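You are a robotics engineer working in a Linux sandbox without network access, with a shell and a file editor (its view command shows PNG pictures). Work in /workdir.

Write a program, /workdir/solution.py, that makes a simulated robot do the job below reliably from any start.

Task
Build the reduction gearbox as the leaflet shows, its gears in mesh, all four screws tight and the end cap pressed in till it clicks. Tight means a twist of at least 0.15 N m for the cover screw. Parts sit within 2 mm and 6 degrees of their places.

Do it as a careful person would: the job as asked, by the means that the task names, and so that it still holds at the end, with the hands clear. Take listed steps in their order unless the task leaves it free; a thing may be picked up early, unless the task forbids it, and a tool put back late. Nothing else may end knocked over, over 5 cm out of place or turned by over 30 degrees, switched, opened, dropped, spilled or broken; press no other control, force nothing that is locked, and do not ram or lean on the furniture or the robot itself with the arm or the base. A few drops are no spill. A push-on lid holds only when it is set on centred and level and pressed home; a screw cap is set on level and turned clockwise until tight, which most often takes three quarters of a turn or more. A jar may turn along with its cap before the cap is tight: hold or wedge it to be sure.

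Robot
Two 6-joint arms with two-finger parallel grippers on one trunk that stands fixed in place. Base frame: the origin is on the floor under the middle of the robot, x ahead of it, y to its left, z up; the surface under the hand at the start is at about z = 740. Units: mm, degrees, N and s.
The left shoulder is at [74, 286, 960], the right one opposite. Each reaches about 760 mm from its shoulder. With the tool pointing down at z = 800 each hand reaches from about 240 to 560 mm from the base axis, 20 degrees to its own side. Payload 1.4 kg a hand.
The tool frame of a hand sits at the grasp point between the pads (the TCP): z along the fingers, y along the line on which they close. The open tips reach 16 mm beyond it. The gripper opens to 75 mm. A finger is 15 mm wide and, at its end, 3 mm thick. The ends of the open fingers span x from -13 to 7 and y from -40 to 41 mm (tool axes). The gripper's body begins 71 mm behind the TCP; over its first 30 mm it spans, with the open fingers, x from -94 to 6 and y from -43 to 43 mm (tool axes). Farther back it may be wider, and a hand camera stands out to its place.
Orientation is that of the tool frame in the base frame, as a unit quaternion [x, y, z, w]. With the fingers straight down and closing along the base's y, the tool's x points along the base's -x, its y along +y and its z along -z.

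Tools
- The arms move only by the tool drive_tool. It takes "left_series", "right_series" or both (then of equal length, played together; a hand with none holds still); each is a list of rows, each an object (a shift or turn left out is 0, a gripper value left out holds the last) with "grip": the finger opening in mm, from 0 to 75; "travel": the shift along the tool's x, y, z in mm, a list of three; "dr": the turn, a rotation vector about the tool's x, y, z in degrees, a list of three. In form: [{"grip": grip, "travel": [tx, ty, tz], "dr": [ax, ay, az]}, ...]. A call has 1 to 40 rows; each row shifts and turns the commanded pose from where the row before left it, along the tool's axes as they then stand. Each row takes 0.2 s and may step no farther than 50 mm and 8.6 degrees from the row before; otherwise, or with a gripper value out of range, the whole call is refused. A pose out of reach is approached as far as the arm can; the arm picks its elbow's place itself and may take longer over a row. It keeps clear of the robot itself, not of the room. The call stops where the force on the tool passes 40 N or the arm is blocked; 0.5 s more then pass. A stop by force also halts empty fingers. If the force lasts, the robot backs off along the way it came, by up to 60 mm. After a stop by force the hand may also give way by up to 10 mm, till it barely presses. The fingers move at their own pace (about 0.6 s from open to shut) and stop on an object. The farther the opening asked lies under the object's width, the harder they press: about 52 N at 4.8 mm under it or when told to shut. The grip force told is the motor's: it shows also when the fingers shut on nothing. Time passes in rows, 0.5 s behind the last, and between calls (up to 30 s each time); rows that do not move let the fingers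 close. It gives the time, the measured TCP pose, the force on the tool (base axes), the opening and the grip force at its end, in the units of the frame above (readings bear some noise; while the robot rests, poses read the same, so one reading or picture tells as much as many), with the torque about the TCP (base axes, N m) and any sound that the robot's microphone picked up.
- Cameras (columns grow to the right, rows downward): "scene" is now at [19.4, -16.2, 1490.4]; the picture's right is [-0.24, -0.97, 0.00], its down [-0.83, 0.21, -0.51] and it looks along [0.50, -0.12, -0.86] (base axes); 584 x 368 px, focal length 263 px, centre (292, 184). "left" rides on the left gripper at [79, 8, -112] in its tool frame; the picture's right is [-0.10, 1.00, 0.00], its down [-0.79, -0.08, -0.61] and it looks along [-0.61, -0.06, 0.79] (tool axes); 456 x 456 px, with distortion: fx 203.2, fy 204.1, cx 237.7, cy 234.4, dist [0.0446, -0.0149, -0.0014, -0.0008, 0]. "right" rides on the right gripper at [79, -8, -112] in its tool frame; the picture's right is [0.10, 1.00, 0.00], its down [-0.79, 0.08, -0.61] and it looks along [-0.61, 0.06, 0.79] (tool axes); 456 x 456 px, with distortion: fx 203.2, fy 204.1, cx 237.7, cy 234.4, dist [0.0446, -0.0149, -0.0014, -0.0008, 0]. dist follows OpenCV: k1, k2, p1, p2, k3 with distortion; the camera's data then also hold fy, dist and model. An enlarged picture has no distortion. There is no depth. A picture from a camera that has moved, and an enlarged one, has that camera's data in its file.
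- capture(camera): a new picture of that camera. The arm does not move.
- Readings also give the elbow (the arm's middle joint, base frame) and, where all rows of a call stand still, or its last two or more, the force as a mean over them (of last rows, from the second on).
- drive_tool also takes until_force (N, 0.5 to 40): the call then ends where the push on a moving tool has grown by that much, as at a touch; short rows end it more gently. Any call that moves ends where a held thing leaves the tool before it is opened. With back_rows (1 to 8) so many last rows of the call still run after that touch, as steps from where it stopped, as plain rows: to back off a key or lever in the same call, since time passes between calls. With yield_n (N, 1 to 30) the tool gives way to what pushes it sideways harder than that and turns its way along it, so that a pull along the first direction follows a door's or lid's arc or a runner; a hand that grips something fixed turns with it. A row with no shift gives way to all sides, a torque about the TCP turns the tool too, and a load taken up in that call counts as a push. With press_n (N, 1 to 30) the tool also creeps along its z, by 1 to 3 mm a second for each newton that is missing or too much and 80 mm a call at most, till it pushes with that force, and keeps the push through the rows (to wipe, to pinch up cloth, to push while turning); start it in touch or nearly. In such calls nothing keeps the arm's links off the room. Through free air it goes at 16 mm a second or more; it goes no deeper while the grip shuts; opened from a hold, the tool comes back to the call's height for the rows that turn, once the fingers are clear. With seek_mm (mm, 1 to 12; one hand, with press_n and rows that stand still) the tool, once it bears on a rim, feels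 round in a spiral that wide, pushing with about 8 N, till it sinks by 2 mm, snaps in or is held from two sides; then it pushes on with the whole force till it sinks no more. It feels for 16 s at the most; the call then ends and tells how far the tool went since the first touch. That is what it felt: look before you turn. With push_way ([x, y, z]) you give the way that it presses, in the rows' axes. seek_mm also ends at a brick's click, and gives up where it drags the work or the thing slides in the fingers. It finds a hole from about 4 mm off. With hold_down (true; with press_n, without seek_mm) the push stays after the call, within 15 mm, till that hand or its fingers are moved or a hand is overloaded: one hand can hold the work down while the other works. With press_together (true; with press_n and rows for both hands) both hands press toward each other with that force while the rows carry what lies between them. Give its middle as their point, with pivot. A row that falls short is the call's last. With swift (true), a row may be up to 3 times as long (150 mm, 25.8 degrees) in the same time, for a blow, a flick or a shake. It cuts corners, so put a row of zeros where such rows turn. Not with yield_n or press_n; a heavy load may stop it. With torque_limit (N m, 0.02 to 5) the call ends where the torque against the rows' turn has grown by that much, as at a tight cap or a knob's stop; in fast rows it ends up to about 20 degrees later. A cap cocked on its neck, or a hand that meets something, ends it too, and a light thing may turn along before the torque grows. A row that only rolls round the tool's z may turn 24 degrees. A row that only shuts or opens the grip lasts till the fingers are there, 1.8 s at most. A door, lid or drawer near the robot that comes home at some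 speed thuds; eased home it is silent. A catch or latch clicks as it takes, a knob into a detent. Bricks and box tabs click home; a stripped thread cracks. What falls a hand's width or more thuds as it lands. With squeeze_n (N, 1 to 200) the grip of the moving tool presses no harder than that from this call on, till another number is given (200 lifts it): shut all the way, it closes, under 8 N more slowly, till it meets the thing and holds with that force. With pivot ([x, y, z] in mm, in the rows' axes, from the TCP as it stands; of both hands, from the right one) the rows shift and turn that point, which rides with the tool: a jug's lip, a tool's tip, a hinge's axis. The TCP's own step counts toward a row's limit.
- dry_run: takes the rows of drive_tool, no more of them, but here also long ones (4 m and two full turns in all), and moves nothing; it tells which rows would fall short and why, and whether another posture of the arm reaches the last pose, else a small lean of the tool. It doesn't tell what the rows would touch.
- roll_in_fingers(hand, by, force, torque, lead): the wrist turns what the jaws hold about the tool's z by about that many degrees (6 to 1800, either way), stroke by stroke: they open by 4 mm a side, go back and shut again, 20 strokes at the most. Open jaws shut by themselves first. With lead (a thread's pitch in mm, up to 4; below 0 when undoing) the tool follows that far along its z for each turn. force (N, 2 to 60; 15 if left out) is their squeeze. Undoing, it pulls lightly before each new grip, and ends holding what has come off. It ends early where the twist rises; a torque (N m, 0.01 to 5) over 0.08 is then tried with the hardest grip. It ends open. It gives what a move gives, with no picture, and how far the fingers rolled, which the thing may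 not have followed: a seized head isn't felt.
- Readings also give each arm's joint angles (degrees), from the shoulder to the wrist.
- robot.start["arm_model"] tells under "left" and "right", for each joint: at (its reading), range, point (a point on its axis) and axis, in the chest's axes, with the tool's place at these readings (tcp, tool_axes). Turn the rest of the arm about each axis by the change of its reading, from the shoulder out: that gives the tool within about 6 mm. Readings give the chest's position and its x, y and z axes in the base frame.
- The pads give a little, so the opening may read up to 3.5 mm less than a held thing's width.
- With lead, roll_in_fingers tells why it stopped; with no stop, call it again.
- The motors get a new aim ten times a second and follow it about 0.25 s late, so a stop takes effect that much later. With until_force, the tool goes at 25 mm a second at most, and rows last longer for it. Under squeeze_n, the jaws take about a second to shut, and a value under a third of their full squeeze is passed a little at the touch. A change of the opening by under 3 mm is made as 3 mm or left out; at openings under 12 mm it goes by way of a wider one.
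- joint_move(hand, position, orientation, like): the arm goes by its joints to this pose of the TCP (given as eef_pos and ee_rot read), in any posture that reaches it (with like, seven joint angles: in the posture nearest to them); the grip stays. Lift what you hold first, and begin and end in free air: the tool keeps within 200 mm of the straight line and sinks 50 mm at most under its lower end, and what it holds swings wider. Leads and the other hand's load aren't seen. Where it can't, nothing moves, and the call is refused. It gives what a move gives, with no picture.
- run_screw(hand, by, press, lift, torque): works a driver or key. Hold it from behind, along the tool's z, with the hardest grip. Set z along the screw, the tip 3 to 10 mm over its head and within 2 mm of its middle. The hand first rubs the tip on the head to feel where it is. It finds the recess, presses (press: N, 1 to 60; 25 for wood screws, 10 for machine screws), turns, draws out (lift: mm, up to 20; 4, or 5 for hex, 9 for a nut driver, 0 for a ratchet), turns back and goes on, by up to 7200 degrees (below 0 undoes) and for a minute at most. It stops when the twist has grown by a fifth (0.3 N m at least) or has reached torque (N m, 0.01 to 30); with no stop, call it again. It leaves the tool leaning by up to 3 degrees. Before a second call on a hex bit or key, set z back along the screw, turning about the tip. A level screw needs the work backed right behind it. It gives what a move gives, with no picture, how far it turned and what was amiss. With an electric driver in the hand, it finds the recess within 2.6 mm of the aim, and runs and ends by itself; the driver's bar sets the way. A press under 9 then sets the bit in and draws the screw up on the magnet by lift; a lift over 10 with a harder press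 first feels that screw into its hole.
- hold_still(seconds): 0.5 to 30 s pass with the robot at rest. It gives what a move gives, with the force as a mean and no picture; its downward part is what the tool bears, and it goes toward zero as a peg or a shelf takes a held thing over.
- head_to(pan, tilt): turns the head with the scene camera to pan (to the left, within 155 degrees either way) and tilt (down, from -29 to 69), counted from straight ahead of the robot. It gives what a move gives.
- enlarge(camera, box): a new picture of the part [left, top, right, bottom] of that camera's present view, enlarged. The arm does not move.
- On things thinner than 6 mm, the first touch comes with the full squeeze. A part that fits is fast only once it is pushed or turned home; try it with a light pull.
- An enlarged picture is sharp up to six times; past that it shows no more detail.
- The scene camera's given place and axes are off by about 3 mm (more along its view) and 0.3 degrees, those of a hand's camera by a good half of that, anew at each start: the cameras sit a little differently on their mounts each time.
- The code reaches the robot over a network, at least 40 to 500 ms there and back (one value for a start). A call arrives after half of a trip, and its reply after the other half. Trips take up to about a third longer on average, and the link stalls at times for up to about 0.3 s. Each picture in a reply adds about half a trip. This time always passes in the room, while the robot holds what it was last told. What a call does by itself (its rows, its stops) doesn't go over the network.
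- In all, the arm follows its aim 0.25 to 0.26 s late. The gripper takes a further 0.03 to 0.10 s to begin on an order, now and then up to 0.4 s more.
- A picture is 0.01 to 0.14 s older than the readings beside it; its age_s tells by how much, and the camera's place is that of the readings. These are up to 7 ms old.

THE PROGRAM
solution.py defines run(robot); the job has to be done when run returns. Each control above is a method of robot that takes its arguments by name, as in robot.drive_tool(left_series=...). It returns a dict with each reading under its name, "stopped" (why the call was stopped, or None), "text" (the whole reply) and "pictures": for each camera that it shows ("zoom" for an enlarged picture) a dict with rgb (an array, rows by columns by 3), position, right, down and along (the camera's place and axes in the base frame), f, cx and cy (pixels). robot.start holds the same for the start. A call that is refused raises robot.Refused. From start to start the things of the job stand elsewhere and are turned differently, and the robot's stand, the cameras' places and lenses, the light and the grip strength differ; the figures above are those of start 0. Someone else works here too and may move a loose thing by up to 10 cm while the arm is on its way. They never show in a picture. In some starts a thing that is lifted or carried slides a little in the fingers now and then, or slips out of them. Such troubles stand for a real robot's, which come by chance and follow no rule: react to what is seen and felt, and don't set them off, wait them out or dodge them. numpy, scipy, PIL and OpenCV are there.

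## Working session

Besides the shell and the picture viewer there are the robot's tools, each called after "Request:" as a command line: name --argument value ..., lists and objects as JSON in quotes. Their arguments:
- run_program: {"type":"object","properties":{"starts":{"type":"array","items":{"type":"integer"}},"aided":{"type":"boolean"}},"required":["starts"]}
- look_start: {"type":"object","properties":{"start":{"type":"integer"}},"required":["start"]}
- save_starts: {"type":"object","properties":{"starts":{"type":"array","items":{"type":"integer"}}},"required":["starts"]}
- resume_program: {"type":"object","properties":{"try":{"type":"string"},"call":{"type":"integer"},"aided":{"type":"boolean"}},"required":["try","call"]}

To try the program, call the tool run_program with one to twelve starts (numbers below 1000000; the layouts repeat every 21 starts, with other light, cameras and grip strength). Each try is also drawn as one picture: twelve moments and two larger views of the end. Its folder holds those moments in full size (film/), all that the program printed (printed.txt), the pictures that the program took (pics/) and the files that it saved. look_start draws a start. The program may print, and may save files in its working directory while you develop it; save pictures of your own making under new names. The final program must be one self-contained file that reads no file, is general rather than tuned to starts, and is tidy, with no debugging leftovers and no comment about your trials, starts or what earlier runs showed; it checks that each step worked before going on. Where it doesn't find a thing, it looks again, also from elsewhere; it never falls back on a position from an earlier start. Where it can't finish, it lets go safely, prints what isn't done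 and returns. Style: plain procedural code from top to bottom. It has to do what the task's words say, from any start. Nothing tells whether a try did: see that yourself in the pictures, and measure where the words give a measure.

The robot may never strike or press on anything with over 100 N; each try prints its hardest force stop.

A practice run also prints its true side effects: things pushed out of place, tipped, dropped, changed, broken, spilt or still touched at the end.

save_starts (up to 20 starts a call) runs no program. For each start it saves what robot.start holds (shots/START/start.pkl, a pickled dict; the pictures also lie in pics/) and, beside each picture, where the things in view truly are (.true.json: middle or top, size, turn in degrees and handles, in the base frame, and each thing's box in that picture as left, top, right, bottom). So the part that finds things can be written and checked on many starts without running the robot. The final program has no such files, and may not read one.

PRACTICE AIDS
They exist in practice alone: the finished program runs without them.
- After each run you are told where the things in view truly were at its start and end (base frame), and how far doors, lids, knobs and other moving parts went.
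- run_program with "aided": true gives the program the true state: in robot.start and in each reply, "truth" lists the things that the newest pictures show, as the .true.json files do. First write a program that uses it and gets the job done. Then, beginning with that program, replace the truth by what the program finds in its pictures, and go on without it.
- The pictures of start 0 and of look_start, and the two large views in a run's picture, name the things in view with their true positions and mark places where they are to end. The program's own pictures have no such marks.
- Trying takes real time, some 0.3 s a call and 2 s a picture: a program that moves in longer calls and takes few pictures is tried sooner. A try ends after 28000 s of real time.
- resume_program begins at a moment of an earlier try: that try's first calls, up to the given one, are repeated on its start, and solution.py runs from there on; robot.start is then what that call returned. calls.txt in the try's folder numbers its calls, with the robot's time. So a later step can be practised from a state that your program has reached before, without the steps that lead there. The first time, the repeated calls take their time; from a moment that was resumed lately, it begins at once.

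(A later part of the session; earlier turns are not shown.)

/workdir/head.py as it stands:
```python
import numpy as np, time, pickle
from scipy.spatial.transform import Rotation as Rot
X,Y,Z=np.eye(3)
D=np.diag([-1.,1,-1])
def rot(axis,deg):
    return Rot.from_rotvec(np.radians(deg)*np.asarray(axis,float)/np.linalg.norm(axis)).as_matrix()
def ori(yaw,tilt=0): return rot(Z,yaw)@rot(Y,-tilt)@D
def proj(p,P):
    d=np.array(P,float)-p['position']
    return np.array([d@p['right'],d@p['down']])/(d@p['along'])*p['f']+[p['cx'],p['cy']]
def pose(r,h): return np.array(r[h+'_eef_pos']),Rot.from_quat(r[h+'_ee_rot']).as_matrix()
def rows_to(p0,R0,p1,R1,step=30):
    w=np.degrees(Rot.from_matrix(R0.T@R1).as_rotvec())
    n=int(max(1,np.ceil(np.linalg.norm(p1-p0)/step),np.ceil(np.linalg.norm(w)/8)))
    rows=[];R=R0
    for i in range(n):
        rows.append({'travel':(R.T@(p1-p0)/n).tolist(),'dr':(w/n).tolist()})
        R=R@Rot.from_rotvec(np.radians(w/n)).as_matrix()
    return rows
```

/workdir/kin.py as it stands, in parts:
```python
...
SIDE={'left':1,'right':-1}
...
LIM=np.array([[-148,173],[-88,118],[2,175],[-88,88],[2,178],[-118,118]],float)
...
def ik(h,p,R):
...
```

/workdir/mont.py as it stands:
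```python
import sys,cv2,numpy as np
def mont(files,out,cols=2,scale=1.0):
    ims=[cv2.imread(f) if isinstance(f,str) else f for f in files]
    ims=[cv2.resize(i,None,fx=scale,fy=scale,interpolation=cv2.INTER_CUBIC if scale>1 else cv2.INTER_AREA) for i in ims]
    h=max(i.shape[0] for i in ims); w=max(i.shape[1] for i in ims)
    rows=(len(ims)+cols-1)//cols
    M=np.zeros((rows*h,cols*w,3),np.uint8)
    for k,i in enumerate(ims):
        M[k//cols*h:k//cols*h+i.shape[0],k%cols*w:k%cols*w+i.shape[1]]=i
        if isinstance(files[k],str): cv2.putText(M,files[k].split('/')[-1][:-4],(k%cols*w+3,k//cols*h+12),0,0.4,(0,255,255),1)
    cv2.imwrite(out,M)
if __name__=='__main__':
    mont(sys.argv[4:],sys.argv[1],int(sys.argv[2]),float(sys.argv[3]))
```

Request:
run_program --starts '[31,32,33,34,35,36,37,38,39,40]' --aided true

```text
start 31: the program ran to its end; ended at 9 s after 11 calls; force stops 0; side effects: none; picture: runs/007_start31/film.png
truly, at the start (base frame, mm): gearbox housing middle [493.0, -13.0, 769.0], turned -40.0 degrees; sealed bearing middle [512.0, 472.0, 744.0], turned 97.0 degrees; sealed bearing middle [348.0, 50.0, 744.0], turned -25.0 degrees; sealed bearing middle [367.0, 326.0, 744.0], turned 83.0 degrees; sealed bearing middle [475.0, 182.0, 744.0], turned -70.0 degrees; sealed bearing middle [477.0, 124.0, 744.0], turned 76.0 degrees; sealed bearing middle [354.0, 392.0, 744.0], turned 162.0 degrees; output shaft middle [485.0, 277.0, 780.0], turned 8.0 degrees; cluster gear shaft middle [376.0, 191.0, 768.0], turned -155.0 degrees; input pinion shaft middle [716.0, 322.0, 780.0], turned -148.0 degrees; gearbox cover middle [601.0, -273.0, 749.0], turned -84.0 degrees; end cap middle [640.0, 22.0, 746.0], turned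 -164.0 degrees; cover screw middle [635.0, -145.0, 745.0], turned -67.0 degrees; cover screw middle [400.0, -228.0, 756.0], turned -90.0 degrees; cover screw middle [446.0, -285.0, 745.0], turned 168.0 degrees; cover screw middle [436.0, -391.0, 745.0], turned 164.0 degrees
truly, at the end (base frame, mm): gearbox housing middle [493.0, -13.0, 769.0], turned -40.0 degrees; sealed bearing middle [512.0, 472.0, 744.0], turned 97.0 degrees; sealed bearing middle [348.0, 50.0, 744.0], turned -25.0 degrees; sealed bearing middle [367.0, 326.0, 744.0], turned 83.0 degrees; sealed bearing middle [475.0, 182.0, 744.0], turned -70.0 degrees; sealed bearing middle [477.0, 124.0, 744.0], turned 76.0 degrees; sealed bearing middle [354.0, 392.0, 744.0], turned 162.0 degrees; output shaft middle [485.0, 277.0, 780.0], turned 8.0 degrees; cluster gear shaft middle [376.0, 191.0, 768.0], turned -155.0 degrees; input pinion shaft middle [716.0, 322.0, 780.0], turned -148.0 degrees; gearbox cover middle [601.0, -273.0, 749.0], turned -84.0 degrees; end cap middle [640.0, 22.0, 746.0], turned -164.0 degrees; cover screw middle [635.0, -145.0, 745.0], turned -67.0 degrees
1798266778.6768897 12.477717638015747

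start 32: the program ran to its end; ended at 11 s after 11 calls; force stops 0; side effects: none; picture: runs/007_start32/film.png
truly, at the start (base frame, mm): gearbox housing middle [475.0, -192.0, 769.0], turned 89.0 degrees; sealed bearing middle [296.0, -232.0, 744.0], turned 137.0 degrees; sealed bearing middle [611.0, -115.0, 744.0], turned -21.0 degrees; sealed bearing middle [316.0, 114.0, 744.0], turned 126.0 degrees; sealed bearing middle [346.0, -220.0, 744.0], turned -175.0 degrees; sealed bearing middle [625.0, -55.0, 744.0], turned -90.0 degrees; sealed bearing middle [386.0, -19.0, 744.0], turned 56.0 degrees; output shaft middle [503.0, 28.0, 779.0], turned 114.0 degrees; cluster gear shaft middle [356.0, -101.0, 768.0], turned 36.0 degrees; input pinion shaft middle [518.0, 234.0, 780.0], turned 88.0 degrees; gearbox cover middle [571.0, -444.0, 749.0], turned 79.0 degrees; end cap middle [582.0, -279.0, 746.0], turned -119.0 degrees; cover screw middle [612.0, -173.0, 745.0], turned 111.0 degrees; cover screw middle [350.0, -378.0, 756.0], turned -90.0 degrees; cover screw middle [379.0, -277.0, 745.0], turned 75.0 degrees; cover screw middle [291.0, -408.0, 745.0], turned 169.0 degrees
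truly, at the end (base frame, mm): gearbox housing middle [475.0, -192.0, 769.0], turned 89.0 degrees; sealed bearing middle [296.0, -232.0, 744.0], turned 137.0 degrees; sealed bearing middle [611.0, -115.0, 744.0], turned -21.0 degrees; sealed bearing middle [316.0, 114.0, 744.0], turned 126.0 degrees; sealed bearing middle [346.0, -220.0, 744.0], turned -175.0 degrees; sealed bearing middle [625.0, -55.0, 744.0], turned -90.0 degrees; sealed bearing middle [386.0, -19.0, 744.0], turned 56.0 degrees; output shaft middle [503.0, 28.0, 779.0], turned 114.0 degrees; cluster gear shaft middle [356.0, -101.0, 768.0], turned 36.0 degrees; input pinion shaft middle [518.0, 234.0, 780.0], turned 88.0 degrees; gearbox cover middle [571.0, -444.0, 749.0], turned 79.0 degrees; end cap middle [582.0, -279.0, 746.0], turned -119.0 degrees; cover screw middle [612.0, -173.0, 745.0], turned 111.0 degrees; cover screw middle [379.0, -277.0, 745.0], turned 75.0 degrees; cover screw middle [291.0, -408.0, 745.0], turned 169.0 degrees; red hex key middle [440.0, -490.0, 796.0], turned -90.0 degrees
1798266778.6867638 12.840419054031372

start 33: the program ran to its end; ended at 5 s after 11 calls; force stops 0; side effects: none; picture: runs/007_start33/film.png
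truly, at the start (base frame, mm): gearbox housing middle [431.0, -288.0, 769.0], turned 92.0 degrees; sealed bearing middle [295.0, 75.0, 744.0], turned 3.0 degrees; sealed bearing middle [477.0, -82.0, 744.0], turned -89.0 degrees; sealed bearing middle [469.0, 309.0, 744.0], turned 139.0 degrees; sealed bearing middle [460.0, 54.0, 744.0], turned 113.0 degrees; sealed bearing middle [622.0, 177.0, 744.0], turned 92.0 degrees; sealed bearing middle [664.0, 37.0, 744.0], turned -161.0 degrees; output shaft middle [381.0, 14.0, 780.0], turned -4.0 degrees; cluster gear shaft middle [595.0, -94.0, 768.0], turned -93.0 degrees; input pinion shaft middle [373.0, 328.0, 780.0], turned 2.0 degrees; gearbox cover middle [593.0, -308.0, 749.0], turned 88.0 degrees; end cap middle [403.0, -126.0, 746.0], turned -156.0 degrees; cover screw middle [274.0, 1.0, 745.0], turned -135.0 degrees; cover screw middle [327.0, -358.0, 745.0], turned 131.0 degrees; cover screw middle [371.0, -419.0, 745.0], turned 168.0 degrees; cover screw middle [650.0, -456.0, 745.0], turned -7.0 degrees
truly, at the end (base frame, mm): gearbox housing middle [431.0, -288.0, 769.0], turned 92.0 degrees; sealed bearing middle [295.0, 75.0, 744.0], turned 3.0 degrees; sealed bearing middle [477.0, -82.0, 744.0], turned -89.0 degrees; sealed bearing middle [469.0, 309.0, 744.0], turned 139.0 degrees; sealed bearing middle [460.0, 54.0, 744.0], turned 113.0 degrees; sealed bearing middle [622.0, 177.0, 744.0], turned 92.0 degrees; sealed bearing middle [664.0, 37.0, 744.0], turned -161.0 degrees; output shaft middle [381.0, 14.0, 780.0], turned -4.0 degrees; cluster gear shaft middle [595.0, -94.0, 768.0], turned -93.0 degrees; input pinion shaft middle [373.0, 328.0, 780.0], turned 2.0 degrees; gearbox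 cover middle [593.0, -308.0, 749.0], turned 88.0 degrees; end cap middle [403.0, -126.0, 746.0], turned -156.0 degrees; cover screw middle [327.0, -358.0, 745.0], turned 131.0 degrees; cover screw middle [371.0, -419.0, 745.0], turned 168.0 degrees; red hex key middle [440.0, -490.0, 796.0], turned -90.0 degrees
1798266748.6098356 9.746303081512451

start 34: the program ran to its end; ended at 6 s after 11 calls; force stops 0; side effects: none; picture: runs/007_start34/film.png
truly, at the start (base frame, mm): gearbox housing middle [578.0, -44.0, 769.0], turned -85.0 degrees; sealed bearing middle [612.0, 121.0, 744.0], turned -86.0 degrees; sealed bearing middle [404.0, -10.0, 744.0], turned -134.0 degrees; sealed bearing middle [578.0, 222.0, 744.0], turned 65.0 degrees; sealed bearing middle [438.0, 104.0, 744.0], turned 86.0 degrees; sealed bearing middle [487.0, 232.0, 744.0], turned 169.0 degrees; output shaft middle [520.0, 313.0, 780.0], turned 150.0 degrees; cluster gear shaft middle [532.0, 130.0, 768.0], turned -23.0 degrees; input pinion shaft middle [572.0, 432.0, 780.0], turned 57.0 degrees; gearbox cover middle [643.0, -308.0, 749.0], turned 77.0 degrees; end cap middle [430.0, -122.0, 746.0], turned 96.0 degrees; cover screw middle [374.0, -285.0, 745.0], turned -117.0 degrees; cover screw middle [418.0, -455.0, 745.0], turned 66.0 degrees; cover screw middle [404.0, -365.0, 745.0], turned -18.0 degrees; red hex key middle [540.0, -390.0, 796.0], turned -90.0 degrees
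truly, at the end (base frame, mm): gearbox housing middle [578.0, -44.0, 769.0], turned -85.0 degrees; sealed bearing middle [612.0, 121.0, 744.0], turned -86.0 degrees; sealed bearing middle [404.0, -10.0, 744.0], turned -134.0 degrees; sealed bearing middle [578.0, 222.0, 744.0], turned 65.0 degrees; sealed bearing middle [667.0, 24.0, 744.0], turned 20.0 degrees; sealed bearing middle [438.0, 104.0, 744.0], turned 86.0 degrees; sealed bearing middle [487.0, 232.0, 744.0], turned 169.0 degrees; output shaft middle [520.0, 313.0, 780.0], turned 150.0 degrees; cluster gear shaft middle [532.0, 130.0, 768.0], turned -23.0 degrees; input pinion shaft middle [572.0, 432.0, 780.0], turned 57.0 degrees; gearbox cover middle [643.0, -308.0, 749.0], turned 77.0 degrees; end cap middle [430.0, -122.0, 746.0], turned 96.0 degrees; cover screw middle [465.0, -202.0, 745.0], turned 61.0 degrees; cover screw middle [418.0, -455.0, 745.0], turned 66.0 degrees
1798266747.3040085 9.156135320663452

start 35: the program ran to its end; ended at 10 s after 11 calls; force stops 0; side effects: none; picture: runs/007_start35/film.png
truly, at the start (base frame, mm): gearbox housing middle [380.0, 93.0, 769.0], turned -89.0 degrees; sealed bearing middle [548.0, 143.0, 744.0], turned -41.0 degrees; sealed bearing middle [486.0, 18.0, 744.0], turned 74.0 degrees; sealed bearing middle [468.0, 260.0, 744.0], turned -33.0 degrees; sealed bearing middle [485.0, 69.0, 744.0], turned -78.0 degrees; sealed bearing middle [384.0, 322.0, 744.0], turned 75.0 degrees; sealed bearing middle [604.0, 133.0, 744.0], turned 98.0 degrees; output shaft middle [427.0, 492.0, 780.0], turned -99.0 degrees; cluster gear shaft middle [694.0, 418.0, 768.0], turned -47.0 degrees; input pinion shaft middle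 [655.0, 193.0, 780.0], turned 80.0 degrees; gearbox cover middle [655.0, -59.0, 749.0], turned 86.0 degrees; end cap middle [559.0, -78.0, 746.0], turned 104.0 degrees; cover screw middle [480.0, -106.0, 745.0], turned 100.0 degrees; cover screw middle [349.0, -87.0, 745.0], turned -67.0 degrees; cover screw middle [330.0, -143.0, 745.0], turned -93.0 degrees; cover screw middle [532.0, -210.0, 745.0], turned 166.0 degrees
truly, at the end (base frame, mm): gearbox housing middle [380.0, 93.0, 769.0], turned -89.0 degrees; sealed bearing middle [548.0, 143.0, 744.0], turned -41.0 degrees; sealed bearing middle [486.0, 18.0, 744.0], turned 74.0 degrees; sealed bearing middle [468.0, 260.0, 744.0], turned -33.0 degrees; sealed bearing middle [485.0, 69.0, 744.0], turned -78.0 degrees; sealed bearing middle [384.0, 322.0, 744.0], turned 75.0 degrees; sealed bearing middle [604.0, 133.0, 744.0], turned 98.0 degrees; output shaft middle [427.0, 492.0, 780.0], turned -99.0 degrees; cluster gear shaft middle [694.0, 418.0, 768.0], turned -47.0 degrees; input pinion shaft middle [655.0, 193.0, 780.0], turned 80.0 degrees; gearbox cover middle [655.0, -59.0, 749.0], turned 86.0 degrees; end cap middle [559.0, -78.0, 746.0], turned 104.0 degrees; cover screw middle [480.0, -106.0, 745.0], turned 100.0 degrees; cover screw middle [349.0, -87.0, 745.0], turned -67.0 degrees; cover screw middle [330.0, -143.0, 745.0], turned -93.0 degrees; cover screw middle [532.0, -210.0, 745.0], turned 166.0 degrees
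1798266776.6014526 11.864441871643066

start 36: the program ran to its end; ended at 7 s after 11 calls; force stops 0; side effects: none; picture: runs/007_start36/film.png
truly, at the start (base frame, mm): gearbox housing middle [492.0, -133.0, 769.0], turned -141.0 degrees; sealed bearing middle [543.0, 46.0, 744.0], turned 93.0 degrees; sealed bearing middle [412.0, 130.0, 744.0], turned 179.0 degrees; sealed bearing middle [526.0, 286.0, 744.0], turned 8.0 degrees; sealed bearing middle [700.0, 113.0, 744.0], turned 107.0 degrees; sealed bearing middle [597.0, 25.0, 744.0], turned -114.0 degrees; sealed bearing middle [491.0, 45.0, 744.0], turned 28.0 degrees; output shaft middle [503.0, 141.0, 780.0], turned -34.0 degrees; cluster gear shaft middle [653.0, -53.0, 768.0], turned 167.0 degrees; input pinion shaft middle [740.0, 232.0, 780.0], turned -36.0 degrees; gearbox cover middle [700.0, -443.0, 749.0], turned -176.0 degrees; end cap middle [582.0, -296.0, 746.0], turned 113.0 degrees; cover screw middle [735.0, -246.0, 745.0], turned 140.0 degrees; cover screw middle [450.0, -328.0, 756.0], turned -90.0 degrees; cover screw middle [471.0, -389.0, 745.0], turned -49.0 degrees; cover screw middle [469.0, -498.0, 745.0], turned -176.0 degrees
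truly, at the end (base frame, mm): gearbox housing middle [492.0, -133.0, 769.0], turned -141.0 degrees; sealed bearing middle [543.0, 46.0, 744.0], turned 93.0 degrees; sealed bearing middle [412.0, 130.0, 744.0], turned 179.0 degrees; sealed bearing middle [526.0, 286.0, 744.0], turned 8.0 degrees; sealed bearing middle [700.0, 113.0, 744.0], turned 107.0 degrees; sealed bearing middle [597.0, 25.0, 744.0], turned -114.0 degrees; sealed bearing middle [491.0, 45.0, 744.0], turned 28.0 degrees; output shaft middle [503.0, 141.0, 780.0], turned -34.0 degrees; cluster gear shaft middle [653.0, -53.0, 768.0], turned 167.0 degrees; input pinion shaft middle [740.0, 232.0, 780.0], turned -36.0 degrees; gearbox cover middle [700.0, -443.0, 749.0], turned -176.0 degrees; end cap middle [582.0, -296.0, 746.0], turned 113.0 degrees; cover screw middle [735.0, -246.0, 745.0], turned 140.0 degrees
1798266806.6959076 9.363648414611816

start 37: the program ran to its end; ended at 8 s after 11 calls; force stops 0; side effects: none; picture: runs/007_start37/film.png
truly, at the start (base frame, mm): gearbox housing middle [592.0, 43.0, 769.0], turned -124.0 degrees; sealed bearing middle [382.0, -93.0, 744.0], turned 38.0 degrees; sealed bearing middle [499.0, 416.0, 744.0], turned 91.0 degrees; sealed bearing middle [412.0, 9.0, 744.0], turned -67.0 degrees; sealed bearing middle [420.0, 323.0, 744.0], turned -87.0 degrees; sealed bearing middle [368.0, 168.0, 744.0], turned 179.0 degrees; output shaft middle [654.0, -144.0, 780.0], turned -164.0 degrees; cluster gear shaft middle [374.0, 94.0, 768.0], turned -59.0 degrees; gearbox cover middle [729.0, -290.0, 749.0], turned 0.0 degrees; end cap middle [510.0, -124.0, 746.0], turned -86.0 degrees; cover screw middle [569.0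, -207.0, 745.0], turned -17.0 degrees; cover screw middle [461.0, -208.0, 745.0], turned 173.0 degrees; cover screw middle [403.0, -396.0, 745.0], turned 146.0 degrees; red hex key middle [490.0, -340.0, 796.0], turned -90.0 degrees
truly, at the end (base frame, mm): gearbox housing middle [592.0, 43.0, 769.0], turned -124.0 degrees; sealed bearing middle [382.0, -93.0, 744.0], turned 38.0 degrees; sealed bearing middle [499.0, 416.0, 744.0], turned 91.0 degrees; sealed bearing middle [412.0, 9.0, 744.0], turned -67.0 degrees; sealed bearing middle [420.0, 323.0, 744.0], turned -87.0 degrees; sealed bearing middle [368.0, 168.0, 744.0], turned 179.0 degrees; sealed bearing middle [526.0, 356.0, 744.0], turned 170.0 degrees; output shaft middle [654.0, -144.0, 780.0], turned -164.0 degrees; cluster gear shaft middle [374.0, 94.0, 768.0], turned -59.0 degrees; input pinion shaft middle [510.0, 294.0, 780.0], turned 118.0 degrees; gearbox cover middle [729.0, -290.0, 749.0], turned 0.0 degrees; end cap middle [510.0, -124.0, 746.0], turned -86.0 degrees; cover screw middle [583.0, -127.0, 745.0], turned -135.0 degrees; cover screw middle [569.0, -207.0, 745.0], turned -17.0 degrees; cover screw middle [461.0, -208.0, 745.0], turned 173.0 degrees
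1798266806.6883485 10.52277946472168

start 38: the program ran to its end; ended at 9 s after 11 calls; force stops 0; side effects: none; picture: runs/007_start38/film.png
truly, at the start (base frame, mm): gearbox housing middle [524.0, -184.0, 769.0], turned -92.0 degrees; sealed bearing middle [356.0, 99.0, 744.0], turned -62.0 degrees; sealed bearing middle [420.0, -117.0, 744.0], turned 22.0 degrees; sealed bearing middle [409.0, 26.0, 744.0], turned 116.0 degrees; sealed bearing middle [383.0, 159.0, 744.0], turned -158.0 degrees; sealed bearing middle [709.0, 149.0, 744.0], turned 16.0 degrees; sealed bearing middle [341.0, -77.0, 744.0], turned -25.0 degrees; output shaft middle [532.0, -3.0, 779.0], turned 68.0 degrees; cluster gear shaft middle [670.0, -62.0, 768.0], turned 3.0 degrees; input pinion shaft middle [426.0, 244.0, 780.0], turned -47.0 degrees; gearbox cover middle [649.0, -220.0, 749.0], turned 96.0 degrees; end cap middle [345.0, -310.0, 746.0], turned -175.0 degrees; cover screw middle [355.0, -181.0, 745.0], turned -70.0 degrees; cover screw middle [430.0, -262.0, 745.0], turned 82.0 degrees; cover screw middle [375.0, -550.0, 745.0], turned -50.0 degrees; red hex key middle [490.0, -490.0, 796.0], turned -90.0 degrees
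truly, at the end (base frame, mm): gearbox housing middle [524.0, -184.0, 769.0], turned -92.0 degrees; sealed bearing middle [356.0, 99.0, 744.0], turned -62.0 degrees; sealed bearing middle [420.0, -117.0, 744.0], turned 22.0 degrees; sealed bearing middle [409.0, 26.0, 744.0], turned 116.0 degrees; sealed bearing middle [383.0, 159.0, 744.0], turned -158.0 degrees; sealed bearing middle [709.0, 149.0, 744.0], turned 16.0 degrees; sealed bearing middle [341.0, -77.0, 744.0], turned -25.0 degrees; output shaft middle [532.0, -3.0, 779.0], turned 68.0 degrees; cluster gear shaft middle [670.0, -62.0, 768.0], turned 3.0 degrees; input pinion shaft middle [426.0, 244.0, 780.0], turned -47.0 degrees; gearbox cover middle [649.0, -220.0, 749.0], turned 96.0 degrees; end cap middle [345.0, -310.0, 746.0], turned -175.0 degrees; cover screw middle [430.0, -262.0, 745.0], turned 82.0 degrees; cover screw middle [375.0, -550.0, 745.0], turned -50.0 degrees; red hex key middle [490.0, -490.0, 796.0], turned -90.0 degrees
1798266748.9611812 12.04633355140686

start 39: the program ran to its end; ended at 9 s after 11 calls; force stops 0; side effects: none; picture: runs/007_start39/film.png
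truly, at the start (base frame, mm): gearbox housing middle [359.0, -50.0, 769.0], turned 128.0 degrees; sealed bearing middle [465.0, 222.0, 744.0], turned -69.0 degrees; sealed bearing middle [299.0, 315.0, 744.0], turned -117.0 degrees; sealed bearing middle [295.0, 384.0, 744.0], turned -148.0 degrees; sealed bearing middle [378.0, 386.0, 744.0], turned 60.0 degrees; sealed bearing middle [384.0, 148.0, 744.0], turned 145.0 degrees; sealed bearing middle [642.0, 399.0, 744.0], turned 16.0 degrees; output shaft middle [381.0, 244.0, 780.0], turned -155.0 degrees; cluster gear shaft middle [634.0, 269.0, 768.0], turned -78.0 degrees; input pinion shaft middle [445.0, 470.0, 780.0], turned 155.0 degrees; gearbox cover middle [611.0, -375.0, 749.0], turned 95.0 degrees; end cap middle [526.0, -17.0, 746.0], turned -105.0 degrees; cover screw middle [530.0, -82.0, 745.0], turned -116.0 degrees; cover screw middle [471.0, -219.0, 745.0], turned -135.0 degrees; cover screw middle [350.0, -272.0, 756.0], turned -90.0 degrees; cover screw middle [594.0, -236.0, 745.0], turned 118.0 degrees
truly, at the end (base frame, mm): gearbox housing middle [359.0, -50.0, 769.0], turned 128.0 degrees; sealed bearing middle [465.0, 222.0, 744.0], turned -69.0 degrees; sealed bearing middle [299.0, 315.0, 744.0], turned -117.0 degrees; sealed bearing middle [295.0, 384.0, 744.0], turned -148.0 degrees; sealed bearing middle [378.0, 386.0, 744.0], turned 60.0 degrees; sealed bearing middle [384.0, 148.0, 744.0], turned 145.0 degrees; sealed bearing middle [642.0, 399.0, 744.0], turned 16.0 degrees; output shaft middle [381.0, 244.0, 780.0], turned -155.0 degrees; cluster gear shaft middle [634.0, 269.0, 768.0], turned -78.0 degrees; input pinion shaft middle [445.0, 470.0, 780.0], turned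 155.0 degrees; gearbox cover middle [611.0, -375.0, 749.0], turned 95.0 degrees; end cap middle [526.0, -17.0, 746.0], turned -105.0 degrees; cover screw middle [530.0, -82.0, 745.0], turned -116.0 degrees; cover screw middle [471.0, -219.0, 745.0], turned -135.0 degrees; cover screw middle [594.0, -236.0, 745.0], turned 118.0 degrees; red hex key middle [440.0, -340.0, 796.0], turned -90.0 degrees
1798266776.011339 12.400606870651245

start 40: the program ran to its end; ended at 11 s after 11 calls; force stops 0; side effects: none; picture: runs/007_start40/film.png
truly, at the start (base frame, mm): gearbox housing middle [537.0, -139.0, 769.0], turned 94.0 degrees; sealed bearing middle [473.0, 314.0, 744.0], turned -135.0 degrees; sealed bearing middle [608.0, 17.0, 744.0], turned -164.0 degrees; sealed bearing middle [389.0, -22.0, 744.0], turned -91.0 degrees; sealed bearing middle [528.0, 198.0, 744.0], turned 171.0 degrees; sealed bearing middle [366.0, 164.0, 744.0], turned -166.0 degrees; sealed bearing middle [674.0, 372.0, 744.0], turned 16.0 degrees; output shaft middle [736.0, 236.0, 780.0], turned 82.0 degrees; cluster gear shaft middle [425.0, 86.0, 768.0], turned 151.0 degrees; input pinion shaft middle [409.0, 298.0, 780.0], turned 29.0 degrees; gearbox cover middle [635.0, -365.0, 749.0], turned -101.0 degrees; end cap middle [364.0, -131.0, 746.0], turned 46.0 degrees; cover screw middle [425.0, -162.0, 745.0], turned 117.0 degrees; cover screw middle [336.0, -296.0, 745.0], turned 164.0 degrees; cover screw middle [464.0, -318.0, 745.0], turned -81.0 degrees; cover screw middle [367.0, -482.0, 745.0], turned -123.0 degrees
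truly, at the end (base frame, mm): gearbox housing middle [537.0, -139.0, 769.0], turned 94.0 degrees; sealed bearing middle [473.0, 314.0, 744.0], turned -135.0 degrees; sealed bearing middle [608.0, 17.0, 744.0], turned -164.0 degrees; sealed bearing middle [389.0, -22.0, 744.0], turned -91.0 degrees; sealed bearing middle [528.0, 198.0, 744.0], turned 171.0 degrees; sealed bearing middle [366.0, 164.0, 744.0], turned -166.0 degrees; sealed bearing middle [674.0, 372.0, 744.0], turned 16.0 degrees; output shaft middle [736.0, 236.0, 780.0], turned 82.0 degrees; cluster gear shaft middle [425.0, 86.0, 768.0], turned 151.0 degrees; input pinion shaft middle [409.0, 298.0, 780.0], turned 29.0 degrees; gearbox cover middle [635.0, -365.0, 749.0], turned -101.0 degrees; end cap middle [364.0, -131.0, 746.0], turned 46.0 degrees; cover screw middle [425.0, -162.0, 745.0], turned 117.0 degrees; cover screw middle [336.0, -296.0, 745.0], turned 164.0 degrees; cover screw middle [464.0, -318.0, 745.0], turned -81.0 degrees; cover screw middle [367.0, -482.0, 745.0], turned -123.0 degrees
1798266747.2967234 13.264516592025757
```

```bash
cd /workdir
python3 - <<'E'
import pickle,glob,cv2,numpy as np
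from mont import mont
def ortho(tiles,z=740,res=1.0,x0=200,x1=860,y0=-680,y1=640):
    xs=np.arange(x1,x0,-res); ys=np.arange(y1,y0,-res)
    P=np.stack(np.broadcast_arrays(xs[:,None],ys[None,:],z),-1).astype(float)
    out=np.zeros(P.shape[:2]+(3,),np.uint8); best=np.zeros(P.shape[:2])
    for p in tiles:
        d=P-p['position']; w=d@p['along']; u=d@p['right']/w*p['f']+p['cx']; v=d@p['down']/w*p['f']+p['cy']
        m=np.minimum(np.minimum(u,583-u),np.minimum(v,367-v))
        im=cv2.remap(p['rgb'],u.astype('f4'),v.astype('f4'),cv2.INTER_LINEAR)
        k=m>best; out[k]=im[k]; best[k]=m[k]
    return out[:,:,::-1].copy()
ims=[]
for s in (26,29,32,38):
    d=pickle.load(open(glob.glob('runs/*start%d/survey.pkl'%s)[0],'rb'))
    ims.append(ortho(d['tiles']))
mont(ims,'v/a.png',2,0.72)
E
```

```text
(no output)
```

View /workdir/v/a.png

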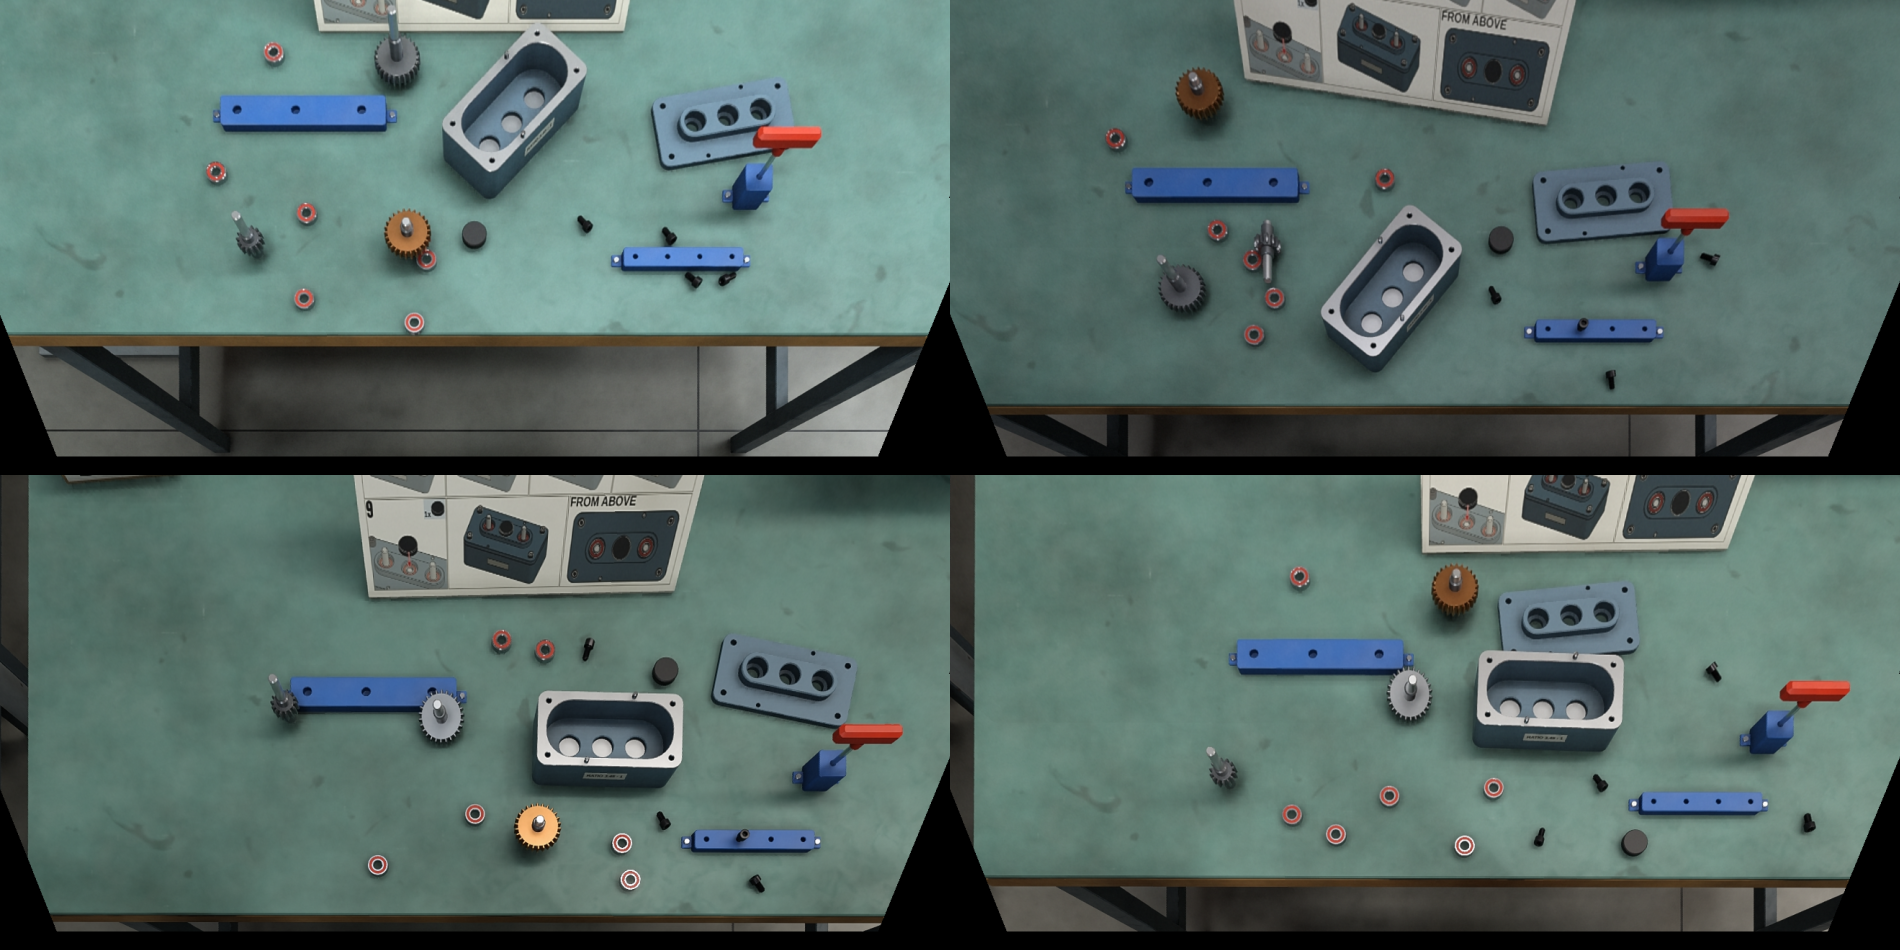

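```bash
cd /workdir
sed -n '1,/^if __name__/p' kin.py | sed '$d' > kin0.py
cat head.py kin0.py > solution.py; cat >> solution.py <<'E'
def zoom(robot,p,cam,P,f):
    u,v=proj(p,P); H,W=p['rgb'].shape[:2]; k=p['f']/f
    u=np.clip(u,W/2*k,W-W/2*k); v=np.clip(v,H/2*k,H-H/2*k)
    r=robot.enlarge(camera=cam,box=[u-W/2*k,v-H/2*k,u+W/2*k,v+H/2*k])
    return r['pictures']['zoom']
def campose(h,p,R):
    s=SIDE[h]
    return dict(position=p+R@[79,8*s,-112],right=R@[-.1*s,.995,0],down=R@[-.787,-.079*s,-.612],along=R@[-.609,-.061*s,.791],f=203.2,cx=237.7,cy=234.4,rgb=np.zeros((456,456,1)))
def ok(h,p,R):
    q,m=ik(h,p,R)
    return q is not None and m>10 and (q>LIM[:,0]+4).all() and (q<LIM[:,1]-4).all()
def go(robot,h,p,R):
    return robot.joint_move(hand=h,position=list(map(float,p)),orientation=Rot.from_matrix(R).as_quat().tolist())
def park(robot,h):
    s=SIDE[h]; return go(robot,h,[90,570*s,1000],ori(s*83))
def run(robot):
    for h in SIDE: park(robot,h)
    r=robot.head_to(pan=0,tilt=58)
    r=robot.capture(camera='scene')
    p=r['pictures']['scene']; truth=r['truth']
    c=np.array([t for t in truth if 'housing' in t['name']][0]['centre'])
    out=dict(truth=truth,scene=zoom(robot,p,'scene',c,1700),views=[],start={h:(robot.start[h+'_eef_pos'],robot.start[h+'_ee_rot'],robot.start['pictures'][h]) for h in SIDE})
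    rng=np.random.default_rng(1)
    for h in SIDE:
        n=0
        while n<30:
            P=c+[rng.uniform(-220,60),SIDE[h]*rng.uniform(-60,260),0]; P[2]=rng.uniform(865,920)
            R=rot(Z,rng.uniform(-110,70)*SIDE[h])@rot(Y,-rng.uniform(-25,45))@rot(X,rng.uniform(-15,15))@D
            if not ok(h,P,R): continue
            cp=campose(h,P,R); u,v=proj(cp,c)
            if not(100<u<356 and 80<v<215) or (c-cp['position'])@cp['along']<0 or cp['position'][2]<900: continue
            try: r=go(robot,h,P,R)
            except robot.Refused as e: print(e); continue
            n+=1
            r=robot.hold_still(seconds=0.5)
            pic=zoom(robot,cp,h,c,min(900,1.7*np.linalg.norm(c-cp['position'])))
            out['views'].append(dict(hand=h,pic=pic,q=r[h+'_joint angles'],pos=r[h+'_eef_pos'],quat=r[h+'_ee_rot'],force=r[h+'_contact_force']))
        park(robot,h)
    pickle.dump(out,open('views.pkl','wb'))
E
```

```text
(no output)
```

Request:
run_program --starts '[23,44,24]' --aided true

```text
start 23: the program ran to its end; ended at 246 s after 187 calls; force stops 0; side effects: none; picture: runs/008_start23/film.png
truly, at the start (base frame, mm): gearbox housing middle [499.0, 4.0, 769.0], turned -90.0 degrees; sealed bearing middle [356.0, -37.0, 744.0], turned -177.0 degrees; sealed bearing middle [471.0, 348.0, 744.0], turned 59.0 degrees; sealed bearing middle [603.0, 122.0, 744.0], turned -168.0 degrees; sealed bearing middle [413.0, 320.0, 744.0], turned 167.0 degrees; sealed bearing middle [456.0, 142.0, 744.0], turned -127.0 degrees; sealed bearing middle [388.0, 78.0, 744.0], turned 67.0 degrees; output shaft middle [394.0, 400.0, 780.0], turned 21.0 degrees; cluster gear shaft middle [612.0, -16.0, 768.0], turned -22.0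 degrees; input pinion shaft middle [427.0, 246.0, 780.0], turned 84.0 degrees; gearbox cover middle [719.0, -311.0, 749.0], turned -176.0 degrees; end cap middle [470.0, -126.0, 746.0], turned -100.0 degrees; cover screw middle [556.0, -136.0, 745.0], turned -12.0 degrees; cover screw middle [400.0, -228.0, 756.0], turned -90.0 degrees; cover screw middle [400.0, -272.0, 756.0], turned -90.0 degrees; cover screw middle [330.0, -384.0, 745.0], turned -168.0 degrees
truly, at the end (base frame, mm): gearbox housing middle [499.0, 4.0, 769.0], turned -90.0 degrees; sealed bearing middle [356.0, -37.0, 744.0], turned -177.0 degrees; sealed bearing middle [471.0, 348.0, 744.0], turned 59.0 degrees; sealed bearing middle [603.0, 122.0, 744.0], turned -168.0 degrees; sealed bearing middle [413.0, 320.0, 744.0], turned 167.0 degrees; sealed bearing middle [456.0, 142.0, 744.0], turned -127.0 degrees; sealed bearing middle [388.0, 78.0, 744.0], turned 67.0 degrees; output shaft middle [394.0, 400.0, 780.0], turned 21.0 degrees; cluster gear shaft middle [612.0, -16.0, 768.0], turned -22.0 degrees; input pinion shaft middle [427.0, 246.0, 780.0], turned 84.0 degrees; gearbox cover middle [719.0, -311.0, 749.0], turned -176.0 degrees; end cap middle [470.0, -126.0, 746.0], turned -100.0 degrees; cover screw middle [330.0, -384.0, 745.0], turned -168.0 degrees

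start 44: the program ran to its end; ended at 166 s after 187 calls; force stops 0; side effects: none; picture: runs/008_start44/film.png
truly, at the start (base frame, mm): gearbox housing middle [499.0, 4.0, 769.0], turned -90.0 degrees; sealed bearing middle [356.0, -37.0, 744.0], turned -177.0 degrees; sealed bearing middle [471.0, 348.0, 744.0], turned 59.0 degrees; sealed bearing middle [603.0, 122.0, 744.0], turned -168.0 degrees; sealed bearing middle [413.0, 320.0, 744.0], turned 167.0 degrees; sealed bearing middle [456.0, 142.0, 744.0], turned -127.0 degrees; sealed bearing middle [388.0, 78.0, 744.0], turned 67.0 degrees; output shaft middle [394.0, 400.0, 780.0], turned 21.0 degrees; cluster gear shaft middle [612.0, -16.0, 768.0], turned -22.0 degrees; input pinion shaft middle [427.0, 246.0, 780.0], turned 84.0 degrees; gearbox cover middle [719.0, -311.0, 749.0], turned -176.0 degrees; end cap middle [470.0, -126.0, 746.0], turned -100.0 degrees; cover screw middle [556.0, -136.0, 745.0], turned -12.0 degrees; cover screw middle [400.0, -228.0, 756.0], turned -90.0 degrees; cover screw middle [400.0, -272.0, 756.0], turned -90.0 degrees; cover screw middle [330.0, -384.0, 745.0], turned -168.0 degrees
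truly, at the end (base frame, mm): gearbox housing middle [499.0, 4.0, 769.0], turned -90.0 degrees; sealed bearing middle [356.0, -37.0, 744.0], turned -177.0 degrees; sealed bearing middle [471.0, 348.0, 744.0], turned 59.0 degrees; sealed bearing middle [603.0, 122.0, 744.0], turned -168.0 degrees; sealed bearing middle [413.0, 320.0, 744.0], turned 167.0 degrees; sealed bearing middle [456.0, 142.0, 744.0], turned -127.0 degrees; sealed bearing middle [388.0, 78.0, 744.0], turned 67.0 degrees; output shaft middle [394.0, 400.0, 780.0], turned 21.0 degrees; cluster gear shaft middle [612.0, -16.0, 768.0], turned -22.0 degrees; input pinion shaft middle [427.0, 246.0, 780.0], turned 84.0 degrees; gearbox cover middle [719.0, -311.0, 749.0], turned -176.0 degrees; end cap middle [470.0, -126.0, 746.0], turned -100.0 degrees; cover screw middle [400.0, -228.0, 756.0], turned -90.0 degrees; cover screw middle [400.0, -272.0, 756.0], turned -90.0 degrees; cover screw middle [330.0, -384.0, 745.0], turned -168.0 degrees

start 24: the program ran to its end; ended at 185 s after 187 calls; force stops 0; side effects: none; picture: runs/008_start24/film.png
truly, at the start (base frame, mm): gearbox housing middle [465.0, -74.0, 769.0], turned -94.0 degrees; sealed bearing middle [370.0, -38.0, 744.0], turned -49.0 degrees; sealed bearing middle [420.0, 315.0, 744.0], turned 73.0 degrees; sealed bearing middle [645.0, 58.0, 744.0], turned -135.0 degrees; sealed bearing middle [623.0, 133.0, 744.0], turned -173.0 degrees; sealed bearing middle [601.0, -25.0, 744.0], turned 70.0 degrees; sealed bearing middle [423.0, 124.0, 744.0], turned -90.0 degrees; output shaft middle [334.0, 142.0, 780.0], turned -138.0 degrees; cluster gear shaft middle [457.0, 236.0, 768.0], turned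 45.0 degrees; input pinion shaft middle [365.0, 312.0, 780.0], turned 8.0 degrees; gearbox cover middle [580.0, -307.0, 749.0], turned 110.0 degrees; end cap middle [339.0, -229.0, 746.0], turned -67.0 degrees; cover screw middle [361.0, -111.0, 745.0], turned -76.0 degrees; cover screw middle [304.0, -156.0, 745.0], turned 133.0 degrees; cover screw middle [467.0, -344.0, 745.0], turned -147.0 degrees; cover screw middle [382.0, -514.0, 745.0], turned -2.0 degrees
truly, at the end (base frame, mm): gearbox housing middle [465.0, -74.0, 769.0], turned -94.0 degrees; sealed bearing middle [370.0, -38.0, 744.0], turned -49.0 degrees; sealed bearing middle [420.0, 315.0, 744.0], turned 73.0 degrees; sealed bearing middle [645.0, 58.0, 744.0], turned -135.0 degrees; sealed bearing middle [623.0, 133.0, 744.0], turned -173.0 degrees; sealed bearing middle [601.0, -25.0, 744.0], turned 70.0 degrees; sealed bearing middle [423.0, 124.0, 744.0], turned -90.0 degrees; output shaft middle [334.0, 142.0, 780.0], turned -138.0 degrees; cluster gear shaft middle [457.0, 236.0, 768.0], turned 45.0 degrees; input pinion shaft middle [365.0, 312.0, 780.0], turned 8.0 degrees; gearbox cover middle [580.0, -307.0, 749.0], turned 110.0 degrees; end cap middle [339.0, -229.0, 746.0], turned -67.0 degrees; cover screw middle [361.0, -111.0, 745.0], turned -76.0 degrees; cover screw middle [304.0, -156.0, 745.0], turned 133.0 degrees; cover screw middle [467.0, -344.0, 745.0], turned -147.0 degrees; cover screw middle [382.0, -514.0, 745.0], turned -2.0 degrees
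```

```bash
cd /workdir; python3 - <<'E'
import pickle,cv2,numpy as np
from mont import mont
d=pickle.load(open('runs/008_start23/views.pkl','rb'))
def warp(p,c,yaw,z,res=0.2,hx=105,hy=60):
    xs=np.arange(-hx,hx,res); ys=np.arange(hy,-hy,-res)
    a=np.radians(yaw); ex=np.array([np.cos(a),np.sin(a),0]); ey=np.array([-np.sin(a),np.cos(a),0])
    P=np.array([c[0],c[1],z])+xs[None,:,None]*ex+ys[:,None,None]*ey
    dd=P-p['position']; w=dd@p['along']; u=dd@p['right']/w*p['f']+p['cx']; v=dd@p['down']/w*p['f']+p['cy']
    im=cv2.remap(p['rgb'],u.astype('f4'),v.astype('f4'),cv2.INTER_CUBIC)[:,:,::-1].copy()
    for x in range(-100,101,10):
        cv2.line(im,(int((x+hx)/res),0),(int((x+hx)/res),8),(0,255,255)); cv2.putText(im,str(x),(int((x+hx)/res)-8,20),0,0.35,(0,255,255))
    for y in range(-50,51,10):
        cv2.line(im,(0,int((hy-y)/res)),(8,int((hy-y)/res)),(0,255,255)); cv2.putText(im,str(y),(10,int((hy-y)/res)+4),0,0.35,(0,255,255))
    return im
a=warp(d['scene'],[499,4],-90,790)
mont([v['pic']['rgb'][:,:,::-1] for v in d['views'][::8]],'v/b.png',4,0.8)
mont([a,cv2.imread('v/b.png')],'v/a.png',1,1)
E
```

```text
(no output)
```

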